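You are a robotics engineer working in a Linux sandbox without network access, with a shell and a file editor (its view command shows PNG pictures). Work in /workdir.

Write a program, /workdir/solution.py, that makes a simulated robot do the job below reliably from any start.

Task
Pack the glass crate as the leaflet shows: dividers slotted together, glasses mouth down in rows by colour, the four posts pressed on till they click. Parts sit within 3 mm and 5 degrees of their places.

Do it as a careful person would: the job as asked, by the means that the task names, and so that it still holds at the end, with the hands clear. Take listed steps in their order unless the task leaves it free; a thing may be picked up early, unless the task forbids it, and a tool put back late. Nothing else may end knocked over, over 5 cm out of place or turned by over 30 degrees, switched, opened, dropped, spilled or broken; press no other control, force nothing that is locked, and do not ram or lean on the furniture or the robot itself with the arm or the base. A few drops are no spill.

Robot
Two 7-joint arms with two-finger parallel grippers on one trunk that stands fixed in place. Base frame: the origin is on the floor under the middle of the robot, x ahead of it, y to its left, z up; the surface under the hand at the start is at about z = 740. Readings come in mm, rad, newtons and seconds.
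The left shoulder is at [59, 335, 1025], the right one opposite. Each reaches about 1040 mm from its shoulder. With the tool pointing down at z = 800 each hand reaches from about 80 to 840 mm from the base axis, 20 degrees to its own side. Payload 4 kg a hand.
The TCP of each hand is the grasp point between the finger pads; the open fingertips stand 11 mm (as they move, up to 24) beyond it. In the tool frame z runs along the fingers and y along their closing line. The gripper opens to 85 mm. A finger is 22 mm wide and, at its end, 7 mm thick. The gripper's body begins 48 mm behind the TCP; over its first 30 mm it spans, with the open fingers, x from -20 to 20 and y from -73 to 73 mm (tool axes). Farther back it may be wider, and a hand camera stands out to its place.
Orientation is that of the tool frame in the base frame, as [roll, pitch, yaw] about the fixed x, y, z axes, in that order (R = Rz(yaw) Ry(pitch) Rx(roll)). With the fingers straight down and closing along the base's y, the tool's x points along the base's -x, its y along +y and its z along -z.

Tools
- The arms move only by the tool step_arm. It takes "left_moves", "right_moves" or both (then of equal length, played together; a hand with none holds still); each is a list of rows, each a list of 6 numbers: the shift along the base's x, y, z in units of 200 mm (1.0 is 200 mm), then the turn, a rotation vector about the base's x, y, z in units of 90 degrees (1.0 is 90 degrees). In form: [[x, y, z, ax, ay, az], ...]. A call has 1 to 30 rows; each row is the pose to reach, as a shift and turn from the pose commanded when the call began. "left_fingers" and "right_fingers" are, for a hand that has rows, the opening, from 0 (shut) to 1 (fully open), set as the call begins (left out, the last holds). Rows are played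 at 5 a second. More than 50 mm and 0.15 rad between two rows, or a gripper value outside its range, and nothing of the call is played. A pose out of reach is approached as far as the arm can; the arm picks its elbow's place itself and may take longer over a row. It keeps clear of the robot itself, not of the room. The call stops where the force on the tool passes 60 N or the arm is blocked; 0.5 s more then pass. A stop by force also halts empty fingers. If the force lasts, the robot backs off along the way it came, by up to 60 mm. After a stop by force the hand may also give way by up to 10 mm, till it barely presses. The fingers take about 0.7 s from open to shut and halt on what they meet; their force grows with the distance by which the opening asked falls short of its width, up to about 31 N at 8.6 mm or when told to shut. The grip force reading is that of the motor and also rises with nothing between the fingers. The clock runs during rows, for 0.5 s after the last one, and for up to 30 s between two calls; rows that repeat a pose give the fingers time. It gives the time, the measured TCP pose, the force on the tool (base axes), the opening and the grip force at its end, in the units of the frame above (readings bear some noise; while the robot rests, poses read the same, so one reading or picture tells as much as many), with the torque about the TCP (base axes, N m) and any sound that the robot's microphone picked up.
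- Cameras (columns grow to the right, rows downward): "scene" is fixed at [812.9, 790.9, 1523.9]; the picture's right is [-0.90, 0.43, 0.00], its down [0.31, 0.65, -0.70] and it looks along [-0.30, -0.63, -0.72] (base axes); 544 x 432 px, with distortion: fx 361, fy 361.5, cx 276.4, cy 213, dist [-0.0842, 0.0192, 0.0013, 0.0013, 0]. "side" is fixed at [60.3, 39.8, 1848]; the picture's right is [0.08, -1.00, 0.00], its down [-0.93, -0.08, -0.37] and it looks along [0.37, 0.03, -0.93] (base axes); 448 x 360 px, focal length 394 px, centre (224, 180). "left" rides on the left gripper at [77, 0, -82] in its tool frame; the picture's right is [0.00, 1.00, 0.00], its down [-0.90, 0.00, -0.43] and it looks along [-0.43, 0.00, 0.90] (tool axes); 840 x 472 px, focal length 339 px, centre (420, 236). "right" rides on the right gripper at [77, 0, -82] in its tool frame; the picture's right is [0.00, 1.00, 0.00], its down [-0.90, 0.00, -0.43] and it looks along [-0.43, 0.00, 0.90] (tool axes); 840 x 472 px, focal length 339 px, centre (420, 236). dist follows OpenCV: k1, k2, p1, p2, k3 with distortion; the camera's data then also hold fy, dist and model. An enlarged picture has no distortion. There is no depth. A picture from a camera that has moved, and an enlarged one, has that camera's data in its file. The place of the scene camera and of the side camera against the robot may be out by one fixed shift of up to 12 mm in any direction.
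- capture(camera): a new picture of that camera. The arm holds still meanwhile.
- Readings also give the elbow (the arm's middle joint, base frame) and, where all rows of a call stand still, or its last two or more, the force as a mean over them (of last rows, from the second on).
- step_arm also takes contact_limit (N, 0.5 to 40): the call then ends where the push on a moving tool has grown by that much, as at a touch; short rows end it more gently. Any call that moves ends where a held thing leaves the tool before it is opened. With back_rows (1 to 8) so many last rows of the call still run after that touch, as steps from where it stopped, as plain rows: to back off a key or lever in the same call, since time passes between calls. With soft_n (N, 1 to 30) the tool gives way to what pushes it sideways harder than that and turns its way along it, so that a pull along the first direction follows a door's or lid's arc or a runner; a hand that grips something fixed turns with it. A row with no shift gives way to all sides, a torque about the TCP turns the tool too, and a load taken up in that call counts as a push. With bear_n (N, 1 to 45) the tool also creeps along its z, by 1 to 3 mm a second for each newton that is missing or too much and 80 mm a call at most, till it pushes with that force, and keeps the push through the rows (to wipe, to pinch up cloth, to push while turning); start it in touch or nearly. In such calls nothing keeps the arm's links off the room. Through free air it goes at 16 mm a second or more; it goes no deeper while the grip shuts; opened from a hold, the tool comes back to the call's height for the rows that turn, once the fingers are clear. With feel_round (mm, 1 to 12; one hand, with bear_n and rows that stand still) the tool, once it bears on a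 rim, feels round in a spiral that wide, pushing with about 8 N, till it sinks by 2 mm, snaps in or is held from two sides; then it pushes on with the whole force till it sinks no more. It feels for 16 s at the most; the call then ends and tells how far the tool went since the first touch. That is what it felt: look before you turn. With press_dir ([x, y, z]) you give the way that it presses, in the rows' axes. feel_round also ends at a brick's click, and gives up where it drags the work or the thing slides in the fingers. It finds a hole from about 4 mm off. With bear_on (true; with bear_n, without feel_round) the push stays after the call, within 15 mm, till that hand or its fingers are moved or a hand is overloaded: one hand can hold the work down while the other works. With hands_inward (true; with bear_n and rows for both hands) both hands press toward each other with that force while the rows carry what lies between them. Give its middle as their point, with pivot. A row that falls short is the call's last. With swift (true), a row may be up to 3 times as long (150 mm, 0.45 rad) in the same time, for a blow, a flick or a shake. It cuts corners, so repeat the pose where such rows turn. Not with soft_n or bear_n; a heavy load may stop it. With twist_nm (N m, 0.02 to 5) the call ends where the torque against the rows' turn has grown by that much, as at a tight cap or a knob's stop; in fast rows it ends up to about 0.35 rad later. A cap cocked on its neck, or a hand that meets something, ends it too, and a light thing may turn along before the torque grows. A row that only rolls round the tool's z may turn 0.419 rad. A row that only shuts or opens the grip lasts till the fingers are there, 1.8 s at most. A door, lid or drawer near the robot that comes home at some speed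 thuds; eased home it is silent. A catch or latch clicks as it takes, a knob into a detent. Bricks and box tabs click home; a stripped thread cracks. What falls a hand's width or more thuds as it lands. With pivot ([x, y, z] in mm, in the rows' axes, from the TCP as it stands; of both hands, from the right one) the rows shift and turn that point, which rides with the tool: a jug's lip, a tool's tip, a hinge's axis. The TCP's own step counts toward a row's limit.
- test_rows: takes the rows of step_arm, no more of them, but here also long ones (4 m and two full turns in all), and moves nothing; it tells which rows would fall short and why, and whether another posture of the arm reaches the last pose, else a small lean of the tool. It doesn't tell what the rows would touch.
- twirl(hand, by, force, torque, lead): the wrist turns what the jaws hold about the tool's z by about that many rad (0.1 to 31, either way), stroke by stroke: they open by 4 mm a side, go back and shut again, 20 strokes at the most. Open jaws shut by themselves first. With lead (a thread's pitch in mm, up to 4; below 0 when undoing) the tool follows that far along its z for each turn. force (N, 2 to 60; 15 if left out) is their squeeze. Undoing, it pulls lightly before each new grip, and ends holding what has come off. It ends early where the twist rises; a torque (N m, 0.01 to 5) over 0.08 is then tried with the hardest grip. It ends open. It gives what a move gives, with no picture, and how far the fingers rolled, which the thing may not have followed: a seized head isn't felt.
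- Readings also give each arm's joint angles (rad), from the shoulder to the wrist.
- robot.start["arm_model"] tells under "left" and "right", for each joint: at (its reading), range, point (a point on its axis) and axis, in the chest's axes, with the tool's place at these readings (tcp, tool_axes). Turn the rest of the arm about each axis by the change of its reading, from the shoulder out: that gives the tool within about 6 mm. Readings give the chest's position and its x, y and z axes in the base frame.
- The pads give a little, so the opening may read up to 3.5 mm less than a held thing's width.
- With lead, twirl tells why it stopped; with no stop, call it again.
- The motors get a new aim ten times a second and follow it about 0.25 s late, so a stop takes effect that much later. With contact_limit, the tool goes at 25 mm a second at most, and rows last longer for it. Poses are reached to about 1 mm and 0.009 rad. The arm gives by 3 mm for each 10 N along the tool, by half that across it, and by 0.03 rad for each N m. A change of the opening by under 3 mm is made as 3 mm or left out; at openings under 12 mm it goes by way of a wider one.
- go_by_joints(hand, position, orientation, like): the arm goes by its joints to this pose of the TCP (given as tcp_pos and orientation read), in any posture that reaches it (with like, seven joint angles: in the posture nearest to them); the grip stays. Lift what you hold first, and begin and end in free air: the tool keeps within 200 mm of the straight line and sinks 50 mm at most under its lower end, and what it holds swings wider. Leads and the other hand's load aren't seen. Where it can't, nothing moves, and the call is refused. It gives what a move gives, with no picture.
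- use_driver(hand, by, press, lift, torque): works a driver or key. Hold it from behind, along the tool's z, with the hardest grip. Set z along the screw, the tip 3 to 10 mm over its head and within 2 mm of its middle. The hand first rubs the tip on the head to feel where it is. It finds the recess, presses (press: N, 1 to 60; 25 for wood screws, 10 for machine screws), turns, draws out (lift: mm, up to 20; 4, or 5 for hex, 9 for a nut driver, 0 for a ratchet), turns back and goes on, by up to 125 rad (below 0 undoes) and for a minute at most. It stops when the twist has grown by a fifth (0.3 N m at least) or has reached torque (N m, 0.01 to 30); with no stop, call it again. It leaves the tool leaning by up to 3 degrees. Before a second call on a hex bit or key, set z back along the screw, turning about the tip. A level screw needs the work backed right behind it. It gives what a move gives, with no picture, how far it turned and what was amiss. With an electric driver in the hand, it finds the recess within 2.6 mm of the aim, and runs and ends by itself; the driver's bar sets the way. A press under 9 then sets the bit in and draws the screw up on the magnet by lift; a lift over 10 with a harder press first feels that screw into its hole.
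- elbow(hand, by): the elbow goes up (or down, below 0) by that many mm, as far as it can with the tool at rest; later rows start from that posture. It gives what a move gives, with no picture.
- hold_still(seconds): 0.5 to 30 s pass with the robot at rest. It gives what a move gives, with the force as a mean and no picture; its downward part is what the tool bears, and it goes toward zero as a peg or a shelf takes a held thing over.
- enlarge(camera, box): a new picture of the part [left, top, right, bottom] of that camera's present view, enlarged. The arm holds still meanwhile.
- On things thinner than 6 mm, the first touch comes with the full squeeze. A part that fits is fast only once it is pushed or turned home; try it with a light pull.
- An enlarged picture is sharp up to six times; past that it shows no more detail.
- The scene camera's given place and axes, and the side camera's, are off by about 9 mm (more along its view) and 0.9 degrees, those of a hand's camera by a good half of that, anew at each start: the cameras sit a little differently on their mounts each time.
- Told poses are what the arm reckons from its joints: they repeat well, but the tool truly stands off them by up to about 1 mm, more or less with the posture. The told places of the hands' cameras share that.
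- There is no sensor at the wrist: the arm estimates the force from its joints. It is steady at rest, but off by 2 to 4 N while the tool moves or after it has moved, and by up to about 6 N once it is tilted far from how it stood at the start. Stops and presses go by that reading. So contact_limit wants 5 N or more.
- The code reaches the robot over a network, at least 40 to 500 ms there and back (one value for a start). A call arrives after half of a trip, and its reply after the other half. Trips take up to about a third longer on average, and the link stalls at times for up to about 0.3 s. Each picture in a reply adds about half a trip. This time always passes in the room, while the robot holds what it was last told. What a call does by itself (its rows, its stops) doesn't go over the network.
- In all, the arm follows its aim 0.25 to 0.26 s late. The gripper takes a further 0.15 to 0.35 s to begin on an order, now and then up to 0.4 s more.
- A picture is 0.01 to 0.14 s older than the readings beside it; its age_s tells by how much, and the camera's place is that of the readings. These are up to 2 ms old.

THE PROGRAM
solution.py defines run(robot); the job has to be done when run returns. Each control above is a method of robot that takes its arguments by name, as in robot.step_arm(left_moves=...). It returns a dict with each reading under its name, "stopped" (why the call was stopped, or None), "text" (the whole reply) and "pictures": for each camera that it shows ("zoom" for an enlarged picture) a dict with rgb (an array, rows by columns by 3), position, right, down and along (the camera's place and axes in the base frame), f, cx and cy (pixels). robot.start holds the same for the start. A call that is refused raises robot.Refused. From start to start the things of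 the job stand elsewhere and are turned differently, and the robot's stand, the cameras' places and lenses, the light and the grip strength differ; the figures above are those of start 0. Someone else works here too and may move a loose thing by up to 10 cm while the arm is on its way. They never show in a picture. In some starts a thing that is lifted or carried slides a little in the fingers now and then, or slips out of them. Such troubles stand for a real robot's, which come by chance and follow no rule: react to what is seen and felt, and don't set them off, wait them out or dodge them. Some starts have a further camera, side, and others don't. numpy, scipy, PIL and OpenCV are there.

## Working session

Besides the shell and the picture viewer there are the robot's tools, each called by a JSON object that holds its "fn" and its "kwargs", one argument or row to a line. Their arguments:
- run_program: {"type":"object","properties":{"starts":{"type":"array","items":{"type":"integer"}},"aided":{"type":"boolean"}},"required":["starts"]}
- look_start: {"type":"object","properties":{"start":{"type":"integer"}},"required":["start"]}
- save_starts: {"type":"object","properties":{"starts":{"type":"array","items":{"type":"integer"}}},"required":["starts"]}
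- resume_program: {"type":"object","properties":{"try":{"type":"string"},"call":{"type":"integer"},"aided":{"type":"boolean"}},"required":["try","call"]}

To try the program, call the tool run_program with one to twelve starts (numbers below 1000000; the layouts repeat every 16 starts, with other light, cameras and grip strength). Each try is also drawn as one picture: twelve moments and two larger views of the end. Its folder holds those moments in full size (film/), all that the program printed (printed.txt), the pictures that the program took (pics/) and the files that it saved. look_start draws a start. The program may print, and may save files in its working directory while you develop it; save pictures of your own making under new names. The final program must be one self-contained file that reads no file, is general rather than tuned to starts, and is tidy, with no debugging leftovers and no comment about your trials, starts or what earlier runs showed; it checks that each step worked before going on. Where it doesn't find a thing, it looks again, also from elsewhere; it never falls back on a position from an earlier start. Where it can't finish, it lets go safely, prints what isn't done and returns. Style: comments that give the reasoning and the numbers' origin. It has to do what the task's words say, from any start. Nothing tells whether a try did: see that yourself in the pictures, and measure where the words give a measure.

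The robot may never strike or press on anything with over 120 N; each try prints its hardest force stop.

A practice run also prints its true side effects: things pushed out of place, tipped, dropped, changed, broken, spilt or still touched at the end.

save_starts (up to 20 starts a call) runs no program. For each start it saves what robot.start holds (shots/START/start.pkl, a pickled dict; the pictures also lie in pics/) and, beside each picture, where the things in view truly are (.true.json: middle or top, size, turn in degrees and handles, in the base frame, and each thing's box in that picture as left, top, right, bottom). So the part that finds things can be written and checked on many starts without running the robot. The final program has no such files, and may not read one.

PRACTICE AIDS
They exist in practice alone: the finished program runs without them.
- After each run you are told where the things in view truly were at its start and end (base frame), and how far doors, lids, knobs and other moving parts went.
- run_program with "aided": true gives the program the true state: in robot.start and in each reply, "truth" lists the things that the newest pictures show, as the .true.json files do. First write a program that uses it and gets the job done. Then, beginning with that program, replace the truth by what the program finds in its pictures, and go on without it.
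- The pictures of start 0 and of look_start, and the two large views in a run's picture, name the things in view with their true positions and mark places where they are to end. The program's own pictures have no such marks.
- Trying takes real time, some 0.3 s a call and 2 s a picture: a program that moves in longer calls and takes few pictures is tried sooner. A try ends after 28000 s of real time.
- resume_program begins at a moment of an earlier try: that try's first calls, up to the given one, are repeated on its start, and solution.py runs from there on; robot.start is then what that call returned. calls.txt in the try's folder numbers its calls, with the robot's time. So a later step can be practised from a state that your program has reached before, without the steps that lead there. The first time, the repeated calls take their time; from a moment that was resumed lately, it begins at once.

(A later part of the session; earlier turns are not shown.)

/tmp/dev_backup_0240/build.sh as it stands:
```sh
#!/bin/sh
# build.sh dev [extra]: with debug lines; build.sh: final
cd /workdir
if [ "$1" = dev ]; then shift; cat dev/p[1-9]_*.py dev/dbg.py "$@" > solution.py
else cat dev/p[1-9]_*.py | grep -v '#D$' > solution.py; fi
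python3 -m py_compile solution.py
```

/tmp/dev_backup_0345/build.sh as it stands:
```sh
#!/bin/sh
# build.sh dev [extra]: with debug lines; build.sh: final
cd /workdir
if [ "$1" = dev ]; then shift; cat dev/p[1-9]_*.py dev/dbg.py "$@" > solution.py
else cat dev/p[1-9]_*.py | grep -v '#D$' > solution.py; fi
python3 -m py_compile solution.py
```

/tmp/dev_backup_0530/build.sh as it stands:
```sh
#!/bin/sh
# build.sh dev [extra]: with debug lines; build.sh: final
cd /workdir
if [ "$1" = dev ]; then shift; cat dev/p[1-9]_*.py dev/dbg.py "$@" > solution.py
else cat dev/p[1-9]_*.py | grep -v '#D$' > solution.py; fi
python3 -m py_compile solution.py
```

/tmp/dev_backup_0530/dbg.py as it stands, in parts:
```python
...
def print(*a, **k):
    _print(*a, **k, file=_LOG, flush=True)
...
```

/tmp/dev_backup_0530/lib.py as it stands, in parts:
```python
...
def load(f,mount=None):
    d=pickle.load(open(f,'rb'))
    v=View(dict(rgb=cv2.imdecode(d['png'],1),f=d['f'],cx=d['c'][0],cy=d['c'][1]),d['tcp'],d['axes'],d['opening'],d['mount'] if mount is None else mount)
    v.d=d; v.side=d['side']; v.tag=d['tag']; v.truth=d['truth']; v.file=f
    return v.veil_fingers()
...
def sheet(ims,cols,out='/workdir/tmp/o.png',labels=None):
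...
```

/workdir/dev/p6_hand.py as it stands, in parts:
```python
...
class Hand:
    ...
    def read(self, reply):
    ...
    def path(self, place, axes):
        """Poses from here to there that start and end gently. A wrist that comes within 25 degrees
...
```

```bash
cd /workdir && sh dev/build.sh dev && timeout 110 python3 dev/mock.py 12 0.008 2>&1 | tail -1;  tail -40 tmp/mock/log.txt | cut -c1-150; sh dev/build.sh; sed -n 1,80p dev/mock.py | cut -c1-200
```

```text
calls 401 24.147699045
   found orange glass [ 627. -203.  781.] lean 0 z [ 0. -0.  1.] 0.74
   found orange glass [ 432. -384.  781.] lean 0 z [0. 0. 1.] 0.71
   found orange glass [ 528. -205.  781.] lean 0 z [ 0. -0.  1.] 0.71
outlook glass [ 570. -230.] 6 missing ['green']
outlook glass [517.  10.] 6 missing ['green']
outlook glass [450. 350.] 6 missing ['green']
outlook glass [579. -59.] 6 missing ['green']
Setback: no green glass was found that can be taken.
   found blue glass [ 659. -346.  781.] lean 0 z [-0.  0.  1.] 0.81
   found blue glass [ 530. -293.  781.] lean 0 z [0. 0. 1.] 0.77
   found blue glass [ 419. -303.  781.] lean 0 z [ 0. -0.  1.] 0.75
   found orange glass [ 627. -203.  781.] lean 0 z [ 0. -0.  1.] 0.74
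   found orange glass [ 432. -384.  781.] lean 0 z [0. 0. 1.] 0.71
   found orange glass [ 528. -205.  781.] lean 0 z [ 0. -0.  1.] 0.71
outlook glass [ 570. -230.] 6 missing ['green']
outlook glass [517.  10.] 6 missing ['green']
outlook glass [450. 350.] 6 missing ['green']
Setback: the right arm didn't get there (blocked).
   found blue glass [ 659. -346.  781.] lean 0 z [-0.  0.  1.] 0.81
   found blue glass [ 530. -293.  781.] lean 0 z [0. 0. 1.] 0.77
   found blue glass [ 419. -303.  781.] lean 0 z [ 0. -0.  1.] 0.75
   found orange glass [ 627. -203.  781.] lean 0 z [ 0. -0.  1.] 0.74
   found orange glass [ 432. -384.  781.] lean 0 z [0. 0. 1.] 0.71
   found orange glass [ 528. -205.  781.] lean 0 z [ 0. -0.  1.] 0.71
outlook glass [ 570. -230.] 6 missing ['green']
outlook glass [517.  10.] 6 missing ['green']
Setback: the left arm didn't get there (blocked).
   found blue glass [ 659. -346.  781.] lean 0 z [-0.  0.  1.] 0.81
   found blue glass [ 530. -293.  781.] lean 0 z [0. 0. 1.] 0.77
   found blue glass [ 419. -303.  781.] lean 0 z [ 0. -0.  1.] 0.75
   found orange glass [ 627. -203.  781.] lean 0 z [ 0. -0.  1.] 0.74
   found orange glass [ 432. -384.  781.] lean 0 z [0. 0. 1.] 0.71
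   found orange glass [ 528. -205.  781.] lean 0 z [ 0. -0.  1.] 0.71
outlook glass [ 570. -230.] 6 missing ['green']
outlook glass [517.  10.] 6 missing ['green']
outlook glass [450. 350.] 6 missing ['green']
outlook glass [579. -59.] 6 missing ['green']
Setback: no green glass was found that can be taken.
Giving up: a step failed 6 times over.
Not done: green glass not packed, orange glass not packed, orange glass not packed, orange glass not packed, blue glass not packed, blue glass not pac
# smoke test: a robot that does as told, with stored pictures.  mock.py seed failprob [stray]
import sys,pickle,glob,os,copy
os.makedirs('/workdir/tmp/mock',exist_ok=True); os.chdir('/workdir/tmp/mock')
exec(open('/workdir/dev/lib.py').read())
M,C=pickle.load(open('/workdir/tmp/mounts.pkl','rb')); s=3
VL=views(s,'left',('survey',),M); VR=views(s,'right',('survey',),M); T=truth(s)
exec(open('/workdir/solution.py').read())
c=[t for t in T if 'crate' in t['name']][0]; CR=np.array([*c['centre'][:2],wrapped(c['yaw'],90),740.])
fit_crate=lambda v,g,span=6:(g.copy(),0.9); search_crate=lambda *a:CR.copy(); mount_by_crate=lambda v,m,c:(m,c,.9)
mount_by_fingers=lambda v:(np.zeros(6),.9); fit_peg=lambda v,c,k:(in_crate(c,k),.9)
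label_redness=lambda v,c:40.*(abs(c[2]-CR[2]-270)<1)
rng=np.random.default_rng(int(sys.argv[1]) if sys.argv[1:] else 0); P=float(sys.argv[2]) if sys.argv[2:] else 0
TR=Tray(VL,*AREA['left']); Tray=lambda *a:TR
ALL={'glass':find_glasses(VR,*AREA['right']),'post':find_posts(VL,*AREA['left'],TR.floor_at),'divider':find_dividers(VL,TR.origin,190,bearing(TR.axes[:,1])+np.arange(-4.,4.1),TR.floor_at)}
if sys.argv[3:]:
    d=ALL['divider'][0]; d.axes=d.axes@turn_z(rng.uniform(-8,8))@turned_by([90,0,0]); d.origin+=[0,0,2]
    g=ALL['glass'][0]; g.axes=OVERTURNED; g.origin[2]+=66
    g=ALL['glass'][1]; g.axes=axes_about(heading(rng.uniform(0,360))); g.origin=g.origin+25*UP-33*g.axes[:,2]
def _f(k):
    def f(*a,**kw):
        out=[]
        for p in ALL[k]:
            if not any(np.linalg.norm(v.middle-p.middle)<15 for v in TAKEN): q=p.moved(p.origin); q.share=p.share; out.append(q)
        return out
    return f
find_glasses,find_dividers,find_posts=_f('glass'),_f('divider'),_f('post')
find_fallen_round=find_fallen_dividers=lambda *a:[]
def _wrap(f):
    def g(view,part,*a):
        f(view,part,*a); p=part.moved(part.origin); p.share=.9; return p
    return g
_gc=glass_colour; glass_colour=lambda *a:None
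seen_closely,seen_in_hand,seen_in_place,seen_in_air=map(_wrap,(seen_closely,seen_in_hand,seen_in_place,seen_in_air))
TAKEN=[]
_co=Hand.close_on
def _c(self,grasp):
    _co(self,grasp); TAKEN.append(grasp.part)
Hand.close_on=_c
_init=Job.__init__
def _i(self,robot):
    global JOB; JOB=self; _init(self,robot)
Job.__init__=_i
class R:
    class Refused(Exception): pass
    def __init__(self):
        self.start=pickle.load(open(f'/workdir/shots/{s}/start.pkl','rb')); self.r=dict(self.start); self.n=0
    def reply(self,**k):
        self.n+=1; self.r['time_s']=round(time.process_time(),1); return {**self.r,'text':'','stopped':None,**k}
    def elbow(self,hand,by): return self.reply()
    def capture(self,camera): return self.reply()
    def go_by_joints(self,hand,position,orientation,like):
        self.r[hand+'_tcp_pos']=position; self.r[hand+'_orientation']=orientation; self.r[hand+'_joint angles']=like; return self.reply()
    def step_arm(self,**k):
        h='left' if 'left_moves' in k else 'right'; rows=np.array(k[h+'_moves']); assert 1<=len(rows)<=30
        full=np.r_[np.zeros((1,6)),rows]; Rr=Rotation.from_rotvec(full[:,3:]*90,degrees=True)
        assert np.linalg.norm(np.diff(full[:,:3],axis=0),axis=1).max()*200<=50 and (Rr[1:]*Rr[:-1].inv()).magnitude().max()<=.15
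        self.r[h+'_tcp_pos']=list(self.r[h+'_tcp_pos']+rows[-1,:3]*200)
        self.r[h+'_orientation']=list((Rr[-1]*Rotation.from_euler('xyz',self.r[h+'_orientation'])).as_euler('xyz'))
        if h+'_fingers' in k:
            f=sys._getframe()
            while f and 'grasp' not in f.f_locals: f=f.f_back
            self.r[h+'_width']=k[h+'_fingers']*85 or (f.f_locals['grasp'].width if f else 0)
        if rng.random()<P/3: self.r[h+'_width']=0.
        if rng.random()<P: return self.reply(stopped='blocked')
        return self.reply(text='heard: snap' if k.get('contact_limit',0)>15 and rng.random()>10*P else '')
r=R(); run(r); _print=__builtins__.print; _print('calls',r.n,time.process_time())
```

```bash
cd /workdir && cmp solution.py tmp/final_a.py
```

```text
(no output)
```

{"fn": "run_program", "kwargs": {
  "starts": [200,201,202,203,204,205,206,207,208,209,210,211]
}}

```text
start 200: the program ran to its end; ended at 1073 s after 579 calls; force stops 0; side effects: none; picture: runs/025_start200/film.png
truly, at the start (base frame, mm): glass crate middle [596.0, -23.0, 768.0], turned -89.0 degrees; white divider middle [605.0, 281.0, 766.0], turned -81.0 degrees; black divider middle [714.0, 299.0, 766.0], turned -81.0 degrees; white divider middle [551.0, 272.0, 766.0], turned -81.0 degrees; black divider middle [660.0, 290.0, 766.0], turned -81.0 degrees; green glass middle [464.0, -242.0, 781.0], turned -85.0 degrees; green glass middle [552.0, -426.0, 781.0], turned -87.0 degrees; green glass middle [843.0, -374.0, 773.0], turned 155.0 degrees; orange glass middle [479.0, -418.0, 781.0], turned -85.0 degrees; orange glass middle [574.0, -225.0, 781.0], turned -31.0 degrees; orange glass middle [678.0, -256.0, 781.0], turned -136.0 degrees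; blue glass middle [500.0, -329.0, 781.0], turned 13.0 degrees; blue glass middle [571.0, -321.0, 781.0], turned -85.0 degrees; blue glass middle [679.0, -400.0, 781.0], turned -85.0 degrees; stacking post middle [484.0, 361.0, 759.0], turned -110.0 degrees; stacking post middle [493.0, 320.0, 759.0], turned 158.0 degrees
truly, at the end (base frame, mm): glass crate middle [596.0, -23.0, 768.0], turned -89.0 degrees; white divider middle [595.0, 10.0, 765.0], turned 1.0 degrees; black divider middle [627.0, -22.0, 765.0], turned -89.0 degrees; white divider middle [596.0, -54.0, 765.0], turned 1.0 degrees; black divider middle [564.0, -23.0, 765.0], turned -89.0 degrees; green glass middle [661.0, -23.0, 780.0], turned -10.0 degrees; green glass middle [660.0, 42.0, 780.0], turned -57.0 degrees; green glass middle [662.0, -86.0, 780.0], turned 122.0 degrees; orange glass middle [597.0, -87.0, 780.0], turned -10.0 degrees; orange glass middle [596.0, -23.0, 780.0], turned 1.0 degrees; orange glass middle [595.0, 41.0, 780.0], turned -90.0 degrees; blue glass middle [531.0, 40.0, 780.0], turned 44.0 degrees; blue glass middle [532.0, -88.0, 780.0], turned -47.0 degrees; blue glass middle [531.0, -24.0, 780.0], turned -55.0 degrees; stacking post middle [703.0, -128.0, 808.0], turned -15.0 degrees; stacking post middle [701.0, 84.0, 808.0], turned 139.0 degrees
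Setback: the white divider slipped out of the fingers.
Setback: the orange glass slipped out of the fingers.
Setback: the blue glass isn't where it was.
The crate is packed.

start 201: the program ran to its end; ended at 1058 s after 564 calls; force stops 0; side effects: none; picture: runs/025_start201/film.png
truly, at the start (base frame, mm): glass crate middle [522.0, 25.0, 768.0], turned -92.0 degrees; white divider middle [516.0, 305.0, 766.0], turned -93.0 degrees; black divider middle [626.0, 299.0, 766.0], turned -93.0 degrees; white divider middle [461.0, 308.0, 766.0], turned -93.0 degrees; black divider middle [571.0, 302.0, 766.0], turned -93.0 degrees; green glass middle [403.0, -173.0, 781.0], turned -34.0 degrees; green glass middle [490.0, -363.0, 781.0], turned -90.0 degrees; green glass middle [569.0, -268.0, 781.0], turned 89.0 degrees; orange glass middle [365.0, -360.0, 781.0], turned 92.0 degrees; orange glass middle [490.0, -187.0, 781.0], turned -90.0 degrees; orange glass middle [721.0, -176.0, 773.0], turned -70.0 degrees; blue glass middle [390.0, -275.0, 781.0], turned -90.0 degrees; blue glass middle [490.0, -275.0, 781.0], turned -90.0 degrees; blue glass middle [718.0, -268.0, 773.0], turned 111.0 degrees; stacking post middle [398.0, 533.0, 751.0], turned 114.0 degrees; stacking post middle [396.0, 322.0, 759.0], turned -14.0 degrees
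truly, at the end (base frame, mm): glass crate middle [522.0, 25.0, 768.0], turned -92.0 degrees; white divider middle [521.0, -7.0, 765.0], turned -2.0 degrees; black divider middle [490.0, 26.0, 765.0], turned 88.0 degrees; white divider middle [523.0, 57.0, 765.0], turned -2.0 degrees; black divider middle [555.0, 24.0, 765.0], turned 88.0 degrees; green glass middle [584.0, -41.0, 780.0], turned -20.0 degrees; green glass middle [585.0, 23.0, 780.0], turned -122.0 degrees; green glass middle [588.0, 88.0, 780.0], turned 115.0 degrees; orange glass middle [520.0, -40.0, 780.0], turned -106.0 degrees; orange glass middle [524.0, 89.0, 780.0], turned -47.0 degrees; orange glass middle [522.0, 25.0, 780.0], turned -57.0 degrees; blue glass middle [458.0, 27.0, 780.0], turned -2.0 degrees; blue glass middle [460.0, 91.0, 780.0], turned -62.0 degrees; blue glass middle [456.0, -37.0, 780.0], turned -131.0 degrees; stacking post middle [413.0, -78.0, 808.0], turned 109.0 degrees; stacking post middle [631.0, 127.0, 808.0], turned -147.0 degrees
The black divider didn't go in.
Setback: the black divider wouldn't go in.
Setback: the green glass isn't where it was.
The crate is packed.

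start 202: the program ran to its end; ended at 1537 s after 761 calls; force stops 0; side effects: none; picture: runs/025_start202/film.png
truly, at the start (base frame, mm): glass crate middle [419.0, 109.0, 768.0], turned -84.0 degrees; white divider middle [476.0, 473.0, 766.0], turned -93.0 degrees; black divider middle [585.0, 468.0, 766.0], turned -93.0 degrees; white divider middle [421.0, 475.0, 766.0], turned -93.0 degrees; black divider middle [530.0, 470.0, 766.0], turned -93.0 degrees; green glass middle [328.0, -123.0, 781.0], turned -91.0 degrees; green glass middle [452.0, -291.0, 781.0], turned -31.0 degrees; green glass middle [669.0, -210.0, 773.0], turned 171.0 degrees; orange glass middle [350.0, -293.0, 781.0], turned 171.0 degrees; orange glass middle [413.0, -133.0, 781.0], turned -44.0 degrees; orange glass middle [625.0, -120.0, 773.0], turned -96.0 degrees; blue glass middle [327.0, -211.0, 781.0], turned -91.0 degrees; blue glass middle [427.0, -212.0, 781.0], turned -91.0 degrees; blue glass middle [533.0, -262.0, 781.0], turned -92.0 degrees; stacking post middle [319.0, 558.0, 759.0], turned -93.0 degrees; stacking post middle [272.0, 509.0, 751.0], turned 175.0 degrees
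truly, at the end (base frame, mm): glass crate middle [419.0, 109.0, 768.0], turned -85.0 degrees; white divider middle [421.0, 77.0, 765.0], turned -175.0 degrees; black divider middle [451.0, 112.0, 765.0], turned 95.0 degrees; white divider middle [416.0, 141.0, 765.0], turned -175.0 degrees; black divider middle [387.0, 106.0, 765.0], turned 95.0 degrees; green glass middle [488.0, 51.0, 780.0], turned -25.0 degrees; green glass middle [482.0, 115.0, 780.0], turned 4.0 degrees; green glass middle [475.0, 180.0, 780.0], turned -154.0 degrees; orange glass middle [424.0, 46.0, 780.0], turned 116.0 degrees; orange glass middle [412.0, 173.0, 780.0], turned -9.0 degrees; orange glass middle [417.0, 110.0, 780.0], turned -59.0 degrees; blue glass middle [360.0, 40.0, 780.0], turned -38.0 degrees; blue glass middle [354.0, 104.0, 780.0], turned -71.0 degrees; blue glass middle [349.0, 168.0, 780.0], turned -57.0 degrees; stacking post middle [534.0, 13.0, 808.0], turned 128.0 degrees; stacking post middle [323.0, -6.0, 808.0], turned -155.0 degrees
Setback: the blue glass slipped out of the fingers.
Setback: the red post slipped out of the fingers.
Setback: the red post didn't come to rest so that it can be packed.
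Setback: the red post didn't come to rest so that it can be packed.
Setback: the red post didn't come to rest so that it can be packed.
Setback: the red post slipped out of the fingers.
The crate is packed.

start 203: the program ran to its end; ended at 1061 s after 504 calls; force stops 0; side effects: none; picture: runs/025_start203/film.png
truly, at the start (base frame, mm): glass crate middle [495.0, 114.0, 768.0], turned -94.0 degrees; white divider middle [506.0, 422.0, 766.0], turned -91.0 degrees; black divider middle [616.0, 420.0, 766.0], turned -91.0 degrees; white divider middle [451.0, 424.0, 766.0], turned -91.0 degrees; black divider middle [561.0, 421.0, 766.0], turned -91.0 degrees; green glass middle [381.0, -116.0, 781.0], turned -95.0 degrees; green glass middle [475.0, -312.0, 781.0], turned 170.0 degrees; green glass middle [580.0, -160.0, 781.0], turned -4.0 degrees; orange glass middle [348.0, -272.0, 781.0], turned -13.0 degrees; orange glass middle [470.0, -115.0, 781.0], turned 133.0 degrees; orange glass middle [712.0, -115.0, 773.0], turned 122.0 degrees; blue glass middle [373.0, -204.0, 781.0], turned -95.0 degrees; blue glass middle [483.0, -205.0, 781.0], turned -62.0 degrees; blue glass middle [587.0, -272.0, 781.0], turned 52.0 degrees; stacking post middle [349.0, 535.0, 759.0], turned -101.0 degrees; stacking post middle [388.0, 432.0, 759.0], turned -69.0 degrees
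truly, at the end (base frame, mm): glass crate middle [495.0, 114.0, 768.0], turned -94.0 degrees; white divider middle [492.0, 81.0, 765.0], turned 176.0 degrees; black divider middle [527.0, 112.0, 765.0], turned 86.0 degrees; white divider middle [497.0, 146.0, 765.0], turned 176.0 degrees; black divider middle [463.0, 116.0, 765.0], turned 86.0 degrees; green glass middle [554.0, 45.0, 780.0], turned -85.0 degrees; green glass middle [557.0, 109.0, 780.0], turned 151.0 degrees; green glass middle [563.0, 174.0, 780.0], turned -23.0 degrees; orange glass middle [490.0, 50.0, 780.0], turned 133.0 degrees; orange glass middle [495.0, 114.0, 780.0], turned 144.0 degrees; orange glass middle [499.0, 178.0, 780.0], turned 162.0 degrees; blue glass middle [426.0, 54.0, 780.0], turned -9.0 degrees; blue glass middle [436.0, 183.0, 780.0], turned -36.0 degrees; blue glass middle [430.0, 118.0, 780.0], turned 78.0 degrees; stacking post middle [593.0, 0.0, 808.0], turned -150.0 degrees; stacking post middle [608.0, 212.0, 808.0], turned 74.0 degrees
The crate is packed.

start 204: the program ran to its end; ended at 936 s after 517 calls; force stops 0; side effects: none; picture: runs/025_start204/film.png
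truly, at the start (base frame, mm): glass crate middle [388.0, -5.0, 768.0], turned -87.0 degrees; white divider middle [414.0, 293.0, 766.0], turned -93.0 degrees; black divider middle [524.0, 287.0, 766.0], turned -93.0 degrees; white divider middle [359.0, 297.0, 766.0], turned -93.0 degrees; black divider middle [469.0, 290.0, 766.0], turned -93.0 degrees; green glass middle [264.0, -233.0, 781.0], turned -86.0 degrees; green glass middle [377.0, -401.0, 781.0], turned -86.0 degrees; green glass middle [455.0, -279.0, 781.0], turned 152.0 degrees; orange glass middle [258.0, -407.0, 781.0], turned 15.0 degrees; orange glass middle [364.0, -226.0, 781.0], turned -86.0 degrees; orange glass middle [643.0, -221.0, 773.0], turned 69.0 degrees; blue glass middle [271.0, -321.0, 781.0], turned -86.0 degrees; blue glass middle [370.0, -313.0, 781.0], turned -86.0 degrees; blue glass middle [459.0, -401.0, 781.0], turned 39.0 degrees; stacking post middle [223.0, 368.0, 751.0], turned 165.0 degrees; stacking post middle [291.0, 331.0, 768.0], turned -93.0 degrees
truly, at the end (base frame, mm): glass crate middle [388.0, -5.0, 768.0], turned -87.0 degrees; white divider middle [387.0, 27.0, 765.0], turned 3.0 degrees; black divider middle [420.0, -4.0, 765.0], turned -87.0 degrees; white divider middle [390.0, -38.0, 765.0], turned 3.0 degrees; black divider middle [356.0, -8.0, 765.0], turned -87.0 degrees; green glass middle [456.0, -66.0, 780.0], turned 97.0 degrees; green glass middle [451.0, -2.0, 780.0], turned 67.0 degrees; green glass middle [449.0, 62.0, 780.0], turned -175.0 degrees; orange glass middle [392.0, -69.0, 780.0], turned 108.0 degrees; orange glass middle [388.0, -6.0, 780.0], turned 52.0 degrees; orange glass middle [384.0, 58.0, 780.0], turned 117.0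 degrees; blue glass middle [328.0, -73.0, 780.0], turned 113.0 degrees; blue glass middle [323.0, -9.0, 780.0], turned 22.0 degrees; blue glass middle [321.0, 55.0, 780.0], turned 117.0 degrees; stacking post middle [500.0, -105.0, 808.0], turned -138.0 degrees; stacking post middle [488.0, 106.0, 808.0], turned 75.0 degrees
The crate is packed.

start 205: the program ran to its end; ended at 1129 s after 533 calls; force stops 0; side effects: none; picture: runs/025_start205/film.png
truly, at the start (base frame, mm): glass crate middle [534.0, 73.0, 768.0], turned -15.0 degrees; white divider middle [552.0, 413.0, 766.0], turned -96.0 degrees; black divider middle [661.0, 401.0, 766.0], turned -96.0 degrees; white divider middle [497.0, 419.0, 766.0], turned -96.0 degrees; black divider middle [606.0, 407.0, 766.0], turned -96.0 degrees; green glass middle [432.0, -157.0, 781.0], turned -94.0 degrees; green glass middle [521.0, -339.0, 781.0], turned -94.0 degrees; green glass middle [613.0, -246.0, 781.0], turned 172.0 degrees; orange glass middle [450.0, -334.0, 781.0], turned 89.0 degrees; orange glass middle [532.0, -164.0, 781.0], turned -94.0 degrees; orange glass middle [632.0, -170.0, 781.0], turned -94.0 degrees; blue glass middle [427.0, -245.0, 781.0], turned -94.0 degrees; blue glass middle [526.0, -251.0, 781.0], turned -94.0 degrees; blue glass middle [790.0, -193.0, 773.0], turned 48.0 degrees; stacking post middle [370.0, 524.0, 751.0], turned 168.0 degrees; stacking post middle [458.0, 456.0, 759.0], turned 12.0 degrees
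truly, at the end (base frame, mm): glass crate middle [534.0, 74.0, 768.0], turned -15.0 degrees; white divider middle [566.0, 65.0, 765.0], turned 75.0 degrees; black divider middle [543.0, 104.0, 765.0], turned 165.0 degrees; white divider middle [503.0, 82.0, 765.0], turned 75.0 degrees; black divider middle [526.0, 42.0, 765.0], turned 165.0 degrees; green glass middle [612.0, 120.0, 780.0], turned -34.0 degrees; green glass middle [550.0, 136.0, 780.0], turned -19.0 degrees; green glass middle [489.0, 152.0, 780.0], turned -82.0 degrees; orange glass middle [596.0, 58.0, 780.0], turned 179.0 degrees; orange glass middle [534.0, 74.0, 780.0], turned -76.0 degrees; orange glass middle [472.0, 90.0, 780.0], turned -94.0 degrees; blue glass middle [517.0, 11.0, 780.0], turned -64.0 degrees; blue glass middle [455.0, 29.0, 780.0], turned -78.0 degrees; blue glass middle [578.0, -5.0, 780.0], turned -27.0 degrees; stacking post middle [664.0, 148.0, 808.0], turned -162.0 degrees; stacking post middle [459.0, 203.0, 808.0], turned 47.0 degrees
Setback: the red post slipped out of the fingers.
The crate is packed.

start 206: the program ran to its end; ended at 1098 s after 559 calls; force stops 0; side effects: none; picture: runs/025_start206/film.png
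truly, at the start (base frame, mm): glass crate middle [489.0, -27.0, 768.0], turned -87.0 degrees; white divider middle [469.0, 277.0, 766.0], turned -83.0 degrees; black divider middle [578.0, 290.0, 766.0], turned -83.0 degrees; white divider middle [414.0, 271.0, 766.0], turned -83.0 degrees; black divider middle [524.0, 283.0, 766.0], turned -83.0 degrees; green glass middle [340.0, -260.0, 781.0], turned -90.0 degrees; green glass middle [491.0, -451.0, 781.0], turned -63.0 degrees; green glass middle [559.0, -340.0, 781.0], turned -90.0 degrees; orange glass middle [340.0, -436.0, 781.0], turned -90.0 degrees; orange glass middle [440.0, -260.0, 781.0], turned -90.0 degrees; orange glass middle [680.0, -188.0, 773.0], turned -125.0 degrees; blue glass middle [362.0, -347.0, 781.0], turned 103.0 degrees; blue glass middle [440.0, -348.0, 781.0], turned -90.0 degrees; blue glass middle [688.0, -316.0, 773.0], turned -97.0 degrees; stacking post middle [316.0, 376.0, 759.0], turned 47.0 degrees; stacking post middle [358.0, 271.0, 759.0], turned 176.0 degrees
truly, at the end (base frame, mm): glass crate middle [487.0, -26.0, 768.0], turned -86.0 degrees; white divider middle [485.0, 6.0, 765.0], turned 4.0 degrees; black divider middle [519.0, -24.0, 765.0], turned -86.0 degrees; white divider middle [489.0, -57.0, 765.0], turned 4.0 degrees; black divider middle [455.0, -28.0, 765.0], turned -86.0 degrees; green glass middle [555.0, -86.0, 780.0], turned -166.0 degrees; green glass middle [550.0, -21.0, 780.0], turned -18.0 degrees; green glass middle [546.0, 42.0, 780.0], turned -11.0 degrees; orange glass middle [491.0, -89.0, 780.0], turned 93.0 degrees; orange glass middle [482.0, 37.0, 780.0], turned -42.0 degrees; orange glass middle [487.0, -26.0, 780.0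], turned -91.0 degrees; blue glass middle [426.0, -94.0, 780.0], turned -74.0 degrees; blue glass middle [422.0, -29.0, 780.0], turned -56.0 degrees; blue glass middle [418.0, 33.0, 780.0], turned -51.0 degrees; stacking post middle [388.0, -138.0, 808.0], turned 59.0 degrees; stacking post middle [375.0, 74.0, 808.0], turned -118.0 degrees
Setback: the green glass slipped out of the fingers.
The crate is packed.

start 207: the program ran to its end; ended at 1239 s after 580 calls; force stops 0; side effects: none; picture: runs/025_start207/film.png
truly, at the start (base frame, mm): glass crate middle [468.0, 22.0, 768.0], turned -88.0 degrees; white divider middle [472.0, 327.0, 766.0], turned -89.0 degrees; black divider middle [582.0, 329.0, 766.0], turned -89.0 degrees; white divider middle [417.0, 327.0, 766.0], turned -89.0 degrees; black divider middle [527.0, 328.0, 766.0], turned -89.0 degrees; green glass middle [322.0, -189.0, 781.0], turned -93.0 degrees; green glass middle [411.0, -371.0, 781.0], turned -93.0 degrees; green glass middle [512.0, -307.0, 781.0], turned -178.0 degrees; orange glass middle [311.0, -365.0, 781.0], turned -93.0 degrees; orange glass middle [422.0, -196.0, 781.0], turned -93.0 degrees; orange glass middle [669.0, -215.0, 773.0], turned 135.0 degrees; blue glass middle [363.0, -266.0, 781.0], turned 159.0 degrees; blue glass middle [438.0, -270.0, 781.0], turned -178.0 degrees; blue glass middle [525.0, -385.0, 781.0], turned -92.0 degrees; stacking post middle [290.0, 472.0, 751.0], turned -164.0 degrees; stacking post middle [335.0, 334.0, 759.0], turned 112.0 degrees
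truly, at the end (base frame, mm): glass crate middle [468.0, 22.0, 768.0], turned -88.0 degrees; white divider middle [467.0, 54.0, 765.0], turned 2.0 degrees; black divider middle [500.0, 23.0, 765.0], turned -88.0 degrees; white divider middle [469.0, -11.0, 765.0], turned -178.0 degrees; black divider middle [436.0, 20.0, 765.0], turned -88.0 degrees; green glass middle [534.0, -40.0, 780.0], turned -61.0 degrees; green glass middle [532.0, 25.0, 780.0], turned -16.0 degrees; green glass middle [530.0, 88.0, 780.0], turned -176.0 degrees; orange glass middle [470.0, -42.0, 780.0], turned 104.0 degrees; orange glass middle [467.0, 21.0, 780.0], turned -77.0 degrees; orange glass middle [465.0, 86.0, 780.0], turned -178.0 degrees; blue glass middle [406.0, -45.0, 780.0], turned -30.0 degrees; blue glass middle [404.0, 20.0, 780.0], turned -162.0 degrees; blue glass middle [401.0, 84.0, 780.0], turned -46.0 degrees; stacking post middle [578.0, -80.0, 808.0], turned -96.0 degrees; stacking post middle [366.0, -88.0, 808.0], turned 58.0 degrees
Setback: the black divider slipped out of the fingers.
Setback: the orange glass slipped out of the fingers.
The crate is packed.

start 208: the program ran to its end; ended at 959 s after 525 calls; force stops 0; side effects: none; picture: runs/025_start208/film.png
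truly, at the start (base frame, mm): glass crate middle [470.0, 57.0, 768.0], turned 2.0 degrees; white divider middle [473.0, 340.0, 766.0], turned -94.0 degrees; black divider middle [583.0, 332.0, 766.0], turned -94.0 degrees; white divider middle [418.0, 344.0, 766.0], turned -94.0 degrees; black divider middle [528.0, 336.0, 766.0], turned -94.0 degrees; green glass middle [337.0, -124.0, 781.0], turned -113.0 degrees; green glass middle [440.0, -313.0, 781.0], turned -90.0 degrees; green glass middle [690.0, -284.0, 773.0], turned -149.0 degrees; orange glass middle [340.0, -313.0, 781.0], turned -90.0 degrees; orange glass middle [440.0, -137.0, 781.0], turned -90.0 degrees; orange glass middle [540.0, -137.0, 781.0], turned -90.0 degrees; blue glass middle [340.0, -225.0, 781.0], turned -90.0 degrees; blue glass middle [440.0, -225.0, 781.0], turned -90.0 degrees; blue glass middle [509.0, -321.0, 781.0], turned -94.0 degrees; stacking post middle [392.0, 432.0, 759.0], turned 108.0 degrees; stacking post middle [374.0, 356.0, 759.0], turned -83.0 degrees
truly, at the end (base frame, mm): glass crate middle [470.0, 56.0, 768.0], turned 1.0 degrees; white divider middle [438.0, 55.0, 765.0], turned 91.0 degrees; black divider middle [470.0, 88.0, 765.0], turned -179.0 degrees; white divider middle [503.0, 57.0, 765.0], turned 92.0 degrees; black divider middle [472.0, 24.0, 765.0], turned -179.0 degrees; green glass middle [531.0, 123.0, 780.0], turned -22.0 degrees; green glass middle [468.0, 120.0, 780.0], turned -29.0 degrees; green glass middle [404.0, 118.0, 780.0], turned -102.0 degrees; orange glass middle [533.0, 58.0, 780.0], turned -179.0 degrees; orange glass middle [406.0, 54.0, 780.0], turned -89.0 degrees; orange glass middle [470.0, 56.0, 780.0],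 turned -59.0 degrees; blue glass middle [536.0, -7.0, 780.0], turned -59.0 degrees; blue glass middle [471.0, -8.0, 780.0], turned -43.0 degrees; blue glass middle [407.0, -9.0, 780.0], turned -48.0 degrees; stacking post middle [367.0, -53.0, 808.0], turned 58.0 degrees; stacking post middle [361.0, 159.0, 808.0], turned 52.0 degrees
The crate is packed.

start 209: the program ran to its end; ended at 1237 s after 520 calls; force stops 0; side effects: none; picture: runs/025_start209/film.png
truly, at the start (base frame, mm): glass crate middle [413.0, -106.0, 768.0], turned -91.0 degrees; white divider middle [418.0, 232.0, 766.0], turned -83.0 degrees; black divider middle [527.0, 246.0, 766.0], turned -83.0 degrees; white divider middle [364.0, 225.0, 766.0], turned -83.0 degrees; black divider middle [473.0, 239.0, 766.0], turned -83.0 degrees; green glass middle [263.0, -292.0, 781.0], turned -90.0 degrees; green glass middle [363.0, -469.0, 781.0], turned -90.0 degrees; green glass middle [492.0, -382.0, 781.0], turned -5.0 degrees; orange glass middle [263.0, -468.0, 781.0], turned -90.0 degrees; orange glass middle [379.0, -277.0, 781.0], turned 106.0 degrees; orange glass middle [589.0, -272.0, 773.0], turned 3.0 degrees; blue glass middle [263.0, -380.0, 781.0], turned -90.0 degrees; blue glass middle [363.0, -381.0, 781.0], turned -90.0 degrees; blue glass middle [463.0, -469.0, 781.0], turned -90.0 degrees; stacking post middle [316.0, 333.0, 759.0], turned -112.0 degrees; stacking post middle [266.0, 278.0, 759.0], turned 98.0 degrees
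truly, at the end (base frame, mm): glass crate middle [413.0, -106.0, 768.0], turned -91.0 degrees; white divider middle [413.0, -73.0, 765.0], turned -1.0 degrees; black divider middle [445.0, -106.0, 765.0], turned -91.0 degrees; white divider middle [412.0, -138.0, 765.0], turned -1.0 degrees; black divider middle [381.0, -105.0, 765.0], turned -91.0 degrees; green glass middle [476.0, -170.0, 780.0], turned -31.0 degrees; green glass middle [477.0, -106.0, 780.0], turned 136.0 degrees; green glass middle [478.0, -41.0, 780.0], turned 39.0 degrees; orange glass middle [413.0, -169.0, 780.0], turned 30.0 degrees; orange glass middle [413.0, -106.0, 780.0], turned -120.0 degrees; orange glass middle [415.0, -42.0, 780.0], turned 62.0 degrees; blue glass middle [349.0, -169.0, 780.0], turned 119.0 degrees; blue glass middle [349.0, -105.0, 780.0], turned 89.0 degrees; blue glass middle [350.0, -40.0, 780.0], turned -31.0 degrees; stacking post middle [306.0, -210.0, 808.0], turned 55.0 degrees; stacking post middle [309.0, 2.0, 808.0], turned -116.0 degrees
Setback: the green glass isn't where it was.
Setback: the red post slipped out of the fingers.
The crate is packed.

start 210: the program ran to its end; ended at 944 s after 499 calls; force stops 0; side effects: none; picture: runs/025_start210/film.png
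truly, at the start (base frame, mm): glass crate middle [538.0, 66.0, 768.0], turned -8.0 degrees; white divider middle [560.0, 364.0, 766.0], turned -87.0 degrees; black divider middle [669.0, 370.0, 766.0], turned -87.0 degrees; white divider middle [505.0, 361.0, 766.0], turned -87.0 degrees; black divider middle [614.0, 367.0, 766.0], turned -87.0 degrees; green glass middle [411.0, -143.0, 781.0], turned -179.0 degrees; green glass middle [610.0, -389.0, 773.0], turned 170.0 degrees; green glass middle [640.0, -225.0, 781.0], turned -90.0 degrees; orange glass middle [439.0, -387.0, 773.0], turned 131.0 degrees; orange glass middle [540.0, -137.0, 781.0], turned -90.0 degrees; orange glass middle [640.0, -137.0, 781.0], turned -90.0 degrees; blue glass middle [452.0, -251.0, 781.0], turned -91.0 degrees; blue glass middle [565.0, -228.0, 781.0], turned 23.0 degrees; blue glass middle [863.0, -226.0, 773.0], turned -130.0 degrees; stacking post middle [347.0, 515.0, 751.0], turned 134.0 degrees; stacking post middle [409.0, 348.0, 759.0], turned 110.0 degrees
truly, at the end (base frame, mm): glass crate middle [538.0, 65.0, 768.0], turned -8.0 degrees; white divider middle [570.0, 61.0, 765.0], turned 82.0 degrees; black divider middle [543.0, 98.0, 765.0], turned 172.0 degrees; white divider middle [506.0, 70.0, 765.0], turned 82.0 degrees; black divider middle [534.0, 34.0, 765.0], turned 172.0 degrees; green glass middle [483.0, 138.0, 780.0], turned -157.0 degrees; green glass middle [611.0, 120.0, 780.0], turned -107.0 degrees; green glass middle [546.0, 128.0, 780.0], turned -68.0 degrees; orange glass middle [601.0, 57.0, 780.0], turned -117.0 degrees; orange glass middle [538.0, 66.0, 780.0], turned -68.0 degrees; orange glass middle [474.0, 74.0, 780.0],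 turned -83.0 degrees; blue glass middle [466.0, 11.0, 780.0], turned -68.0 degrees; blue glass middle [528.0, 2.0, 780.0], turned 60.0 degrees; blue glass middle [593.0, -5.0, 780.0], turned -47.0 degrees; stacking post middle [447.0, 185.0, 808.0], turned -81.0 degrees; stacking post middle [628.0, -54.0, 808.0], turned -132.0 degrees
The crate is packed.

start 211: the program ran to its end; ended at 1033 s after 558 calls; force stops 0; side effects: none; picture: runs/025_start211/film.png
truly, at the start (base frame, mm): glass crate middle [517.0, 9.0, 768.0], turned -90.0 degrees; white divider middle [551.0, 339.0, 766.0], turned -95.0 degrees; black divider middle [660.0, 330.0, 766.0], turned -95.0 degrees; white divider middle [496.0, 343.0, 766.0], turned -95.0 degrees; black divider middle [605.0, 335.0, 766.0], turned -95.0 degrees; green glass middle [428.0, -208.0, 781.0], turned -88.0 degrees; green glass middle [532.0, -381.0, 781.0], turned -88.0 degrees; green glass middle [748.0, -127.0, 773.0], turned -103.0 degrees; orange glass middle [432.0, -384.0, 781.0], turned -88.0 degrees; orange glass middle [528.0, -205.0, 781.0], turned -88.0 degrees; orange glass middle [628.0, -203.0, 781.0], turned -88.0 degrees; blue glass middle [419.0, -303.0, 781.0], turned 54.0 degrees; blue glass middle [530.0, -293.0, 781.0], turned -88.0 degrees; blue glass middle [660.0, -347.0, 781.0], turned 56.0 degrees; stacking post middle [407.0, 444.0, 759.0], turned -70.0 degrees; stacking post middle [439.0, 356.0, 759.0], turned 6.0 degrees
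truly, at the end (base frame, mm): glass crate middle [517.0, 10.0, 768.0], turned -90.0 degrees; white divider middle [517.0, -23.0, 765.0], turned -180.0 degrees; black divider middle [549.0, 9.0, 765.0], turned 91.0 degrees; white divider middle [516.0, 41.0, 765.0], turned -180.0 degrees; black divider middle [485.0, 9.0, 765.0], turned 90.0 degrees; green glass middle [580.0, 10.0, 780.0], turned -74.0 degrees; green glass middle [580.0, 75.0, 780.0], turned -40.0 degrees; green glass middle [581.0, -54.0, 780.0], turned -58.0 degrees; orange glass middle [517.0, -55.0, 780.0], turned -14.0 degrees; orange glass middle [516.0, 74.0, 780.0], turned -43.0 degrees; orange glass middle [516.0, 10.0, 780.0], turned -60.0 degrees; blue glass middle [453.0, -55.0, 780.0], turned 129.0 degrees; blue glass middle [452.0, 9.0, 780.0], turned -58.0 degrees; blue glass middle [452.0, 73.0, 780.0], turned 102.0 degrees; stacking post middle [622.0, 117.0, 808.0], turned 64.0 degrees; stacking post middle [410.0, 115.0, 808.0], turned 93.0 degrees
Setback: the green glass isn't where it was.
The crate is packed.
```

```bash
cd /workdir && ls runs/025_start202 runs/025_start202/film; ls runs/025_start202/pics | wc -l; grep -c "" runs/025_start202/calls.txt; head -3 runs/025_start202/calls.txt | cut -c1-200
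```

```text
runs/025_start202:
calls.txt
film
film.png
pics
printed.txt
solution.py

runs/025_start202/film:
00_0s.png
01_56s.png
02_96s.png
03_153s.png
04_245s.png
05_381s.png
06_526s.png
07_722s.png
08_898s.png
09_1107s.png
10_1297s.png
11_1537s.png
270
761
1 0.2 s capture
2 1.6 s step_arm
3 9.5 s go_by_joints
```

View /workdir/runs/025_start202/film.png

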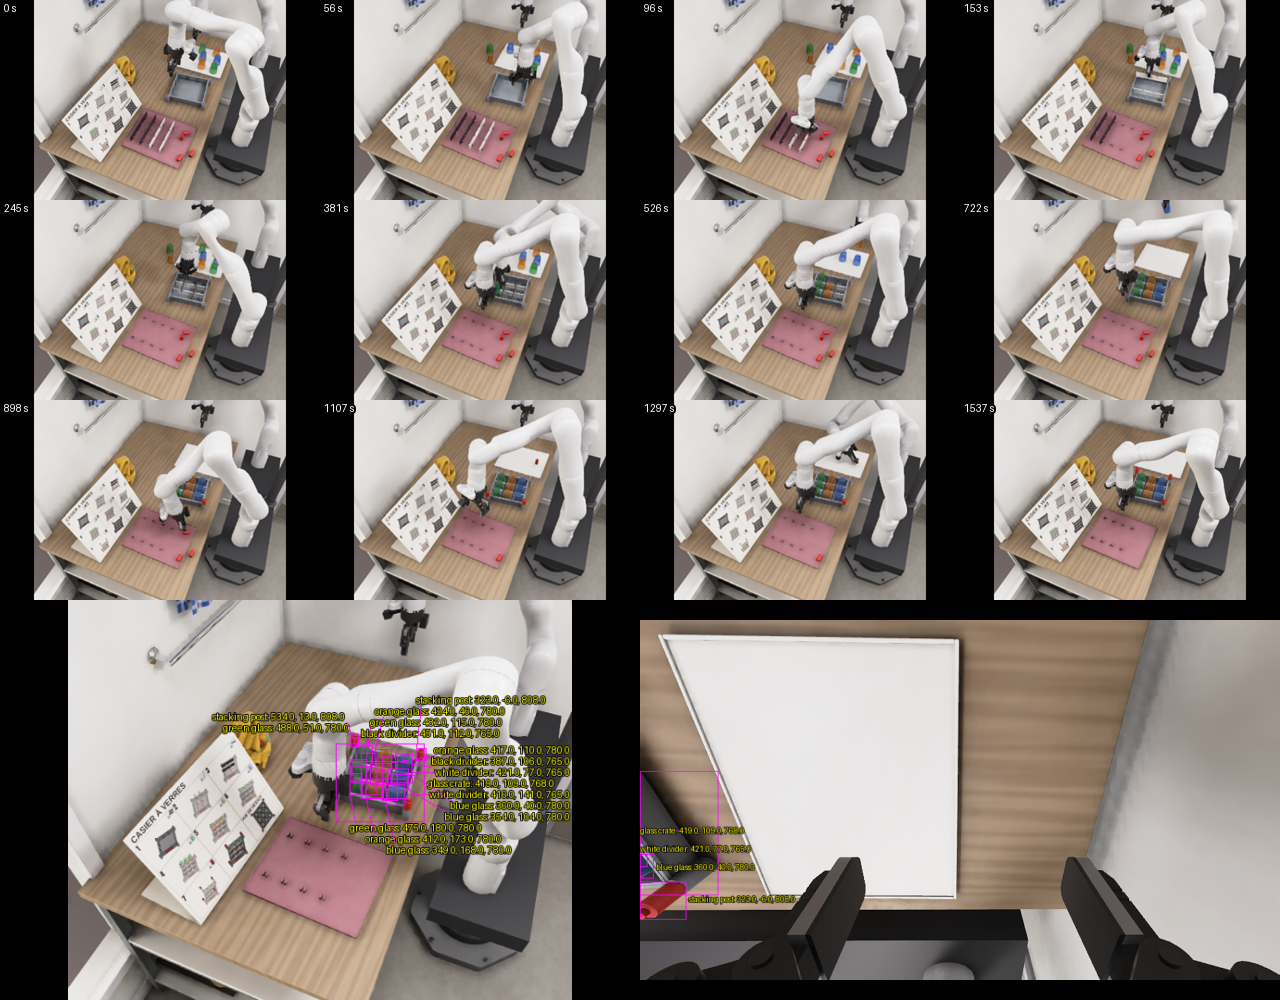

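```bash
cd /workdir && python3 - <<'E'
exec(open('/workdir/dev/lib.py').read())
ims=[];lab=[]
for r in sorted(glob.glob('runs/025_*')):
    fs=sorted(glob.glob(r+'/pics/*_right.png'))
    im=np.array(Image.open(fs[-1]).convert('RGB'))[:420,110:730]
    ims.append(cv2.resize(im,None,fx=0.52,fy=0.52,interpolation=cv2.INTER_AREA)); lab.append(r[9:]+' '+os.path.basename(fs[-1]))
sheet(ims,4,labels=lab)
E
ls runs/025_start202/pics | grep png | tail -62 | tr '\n' ' '; grep capture runs/025_start202/calls.txt | tail -58 | awk '{printf "%s:%s ",$1,$2}'
```

```text
439_left.png 453_left.png 462_left.png 466_right.png 468_right.png 474_left.png 476_left.png 478_left.png 480_left.png 483_left.png 492_left.png 507_left.png 526_left.png 536_left.png 549_left.png 567_left.png 587_left.png 597_right.png 600_right.png 604_right.png 609_left.png 611_left.png 613_left.png 616_left.png 620_right.png 638_right.png 641_right.png 645_right.png 651_left.png 653_left.png 655_left.png 657_left.png 661_right.png 678_right.png 682_right.png 686_right.png 691_left.png 693_left.png 695_left.png 697_left.png 701_right.png 720_right.png 723_right.png 727_right.png 732_left.png 734_left.png 736_left.png 738_left.png 741_left.png 751_left.png 762_left.png 777_left.png 779_left.png 782_left.png 785_left.png 788_left.png 790_left.png 792_left.png 796_left.png 805_left.png 820_right.png 822_right.png 417:803.8 422:814.2 424:817.2 426:820.7 428:824.7 431:836.6 439:851.4 454:895.9 472:934.6 481:952.0 494:977.4 511:1012.9 530:1053.8 540:1072.8 543:1077.7 547:1085.1 552:1096.8 554:1099.8 556:1103.2 558:1107.2 562:1116.5 580:1150.2 583:1155.1 587:1162.6 592:1176.2 594:1179.1 596:1182.5 598:1186.4 602:1195.7 619:1228.1 622:1233.0 626:1240.9 631:1252.7 633:1255.7 635:1259.2 637:1263.2 641:1272.3 659:1305.7 662:1310.5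 666:1317.9 671:1331.4 673:1334.4 675:1337.9 677:1341.9 680:1350.8 689:1367.1 700:1389.2 715:1418.4 717:1422.5 720:1429.2 723:1437.1 725:1440.2 727:1443.5 729:1447.6 733:1457.7 742:1476.6 756:1523.1 758:1529.9 
```

View /workdir/tmp/o.png

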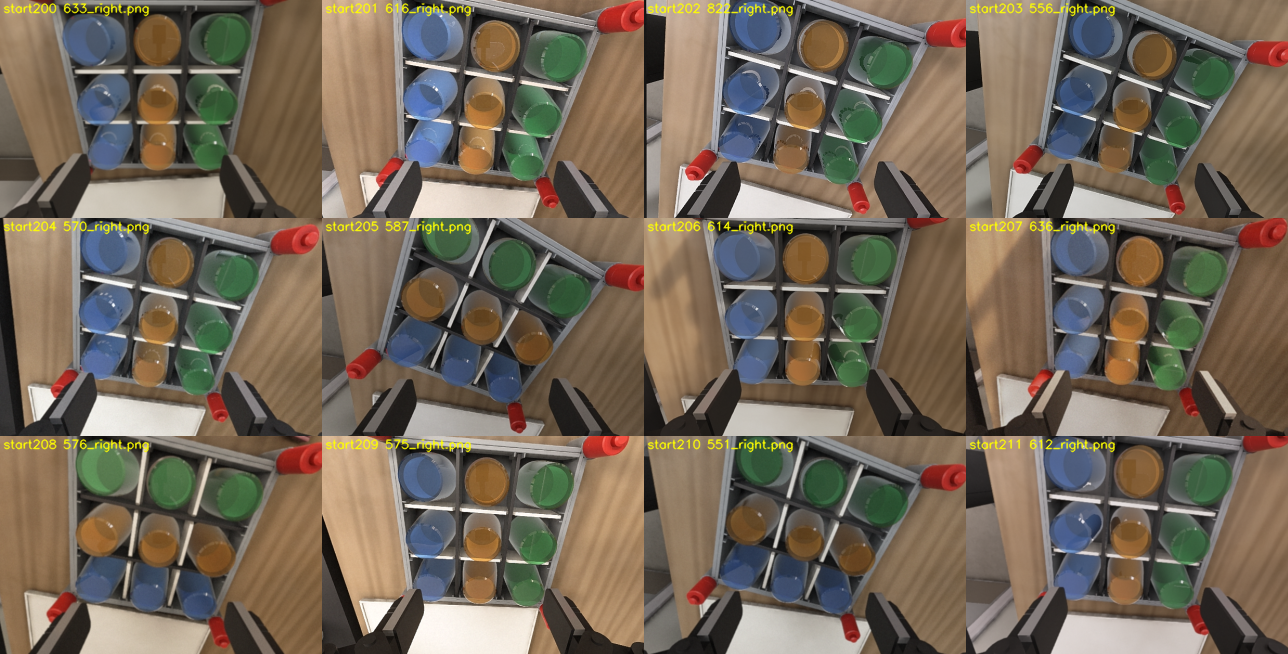

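```bash
cd /workdir && python3 - <<'E'
exec(open('/workdir/dev/lib.py').read())
ims=[];lab=[]
for n in '587_left 597_right 620_right 638_right 661_right 678_right 701_right 720_right 741_left'.split():
    f='runs/025_start202/pics/'+n
    im=np.array(Image.open(f+'.png').convert('RGB'))
    j=json.load(open(f+'.json')); print(n,np.round(j.get('position')),np.round(j.get('along'),2))
    ims.append(cv2.resize(im,None,fx=0.5,fy=0.5,interpolation=cv2.INTER_AREA)); lab.append(n)
sheet(ims,3,labels=lab)
E
```

```text
587_left [ 365. -279.  915.] [-0.21  0.38 -0.9 ]
597_right [ 425. -162. 1010.] [-0.39 -0.18 -0.9 ]
620_right [ 448. -209.  845.] [-0.88 -0.01 -0.48]
638_right [ 425. -164. 1009.] [-0.39 -0.18 -0.9 ]
661_right [ 451. -209.  847.] [-0.87 -0.   -0.48]
678_right [ 426. -164. 1011.] [-0.39 -0.18 -0.9 ]
701_right [ 453. -211.  848.] [-0.87 -0.   -0.48]
720_right [ 424. -166. 1010.] [-0.39 -0.18 -0.9 ]
741_left [ 365. -278.  916.] [-0.22  0.37 -0.9 ]
```

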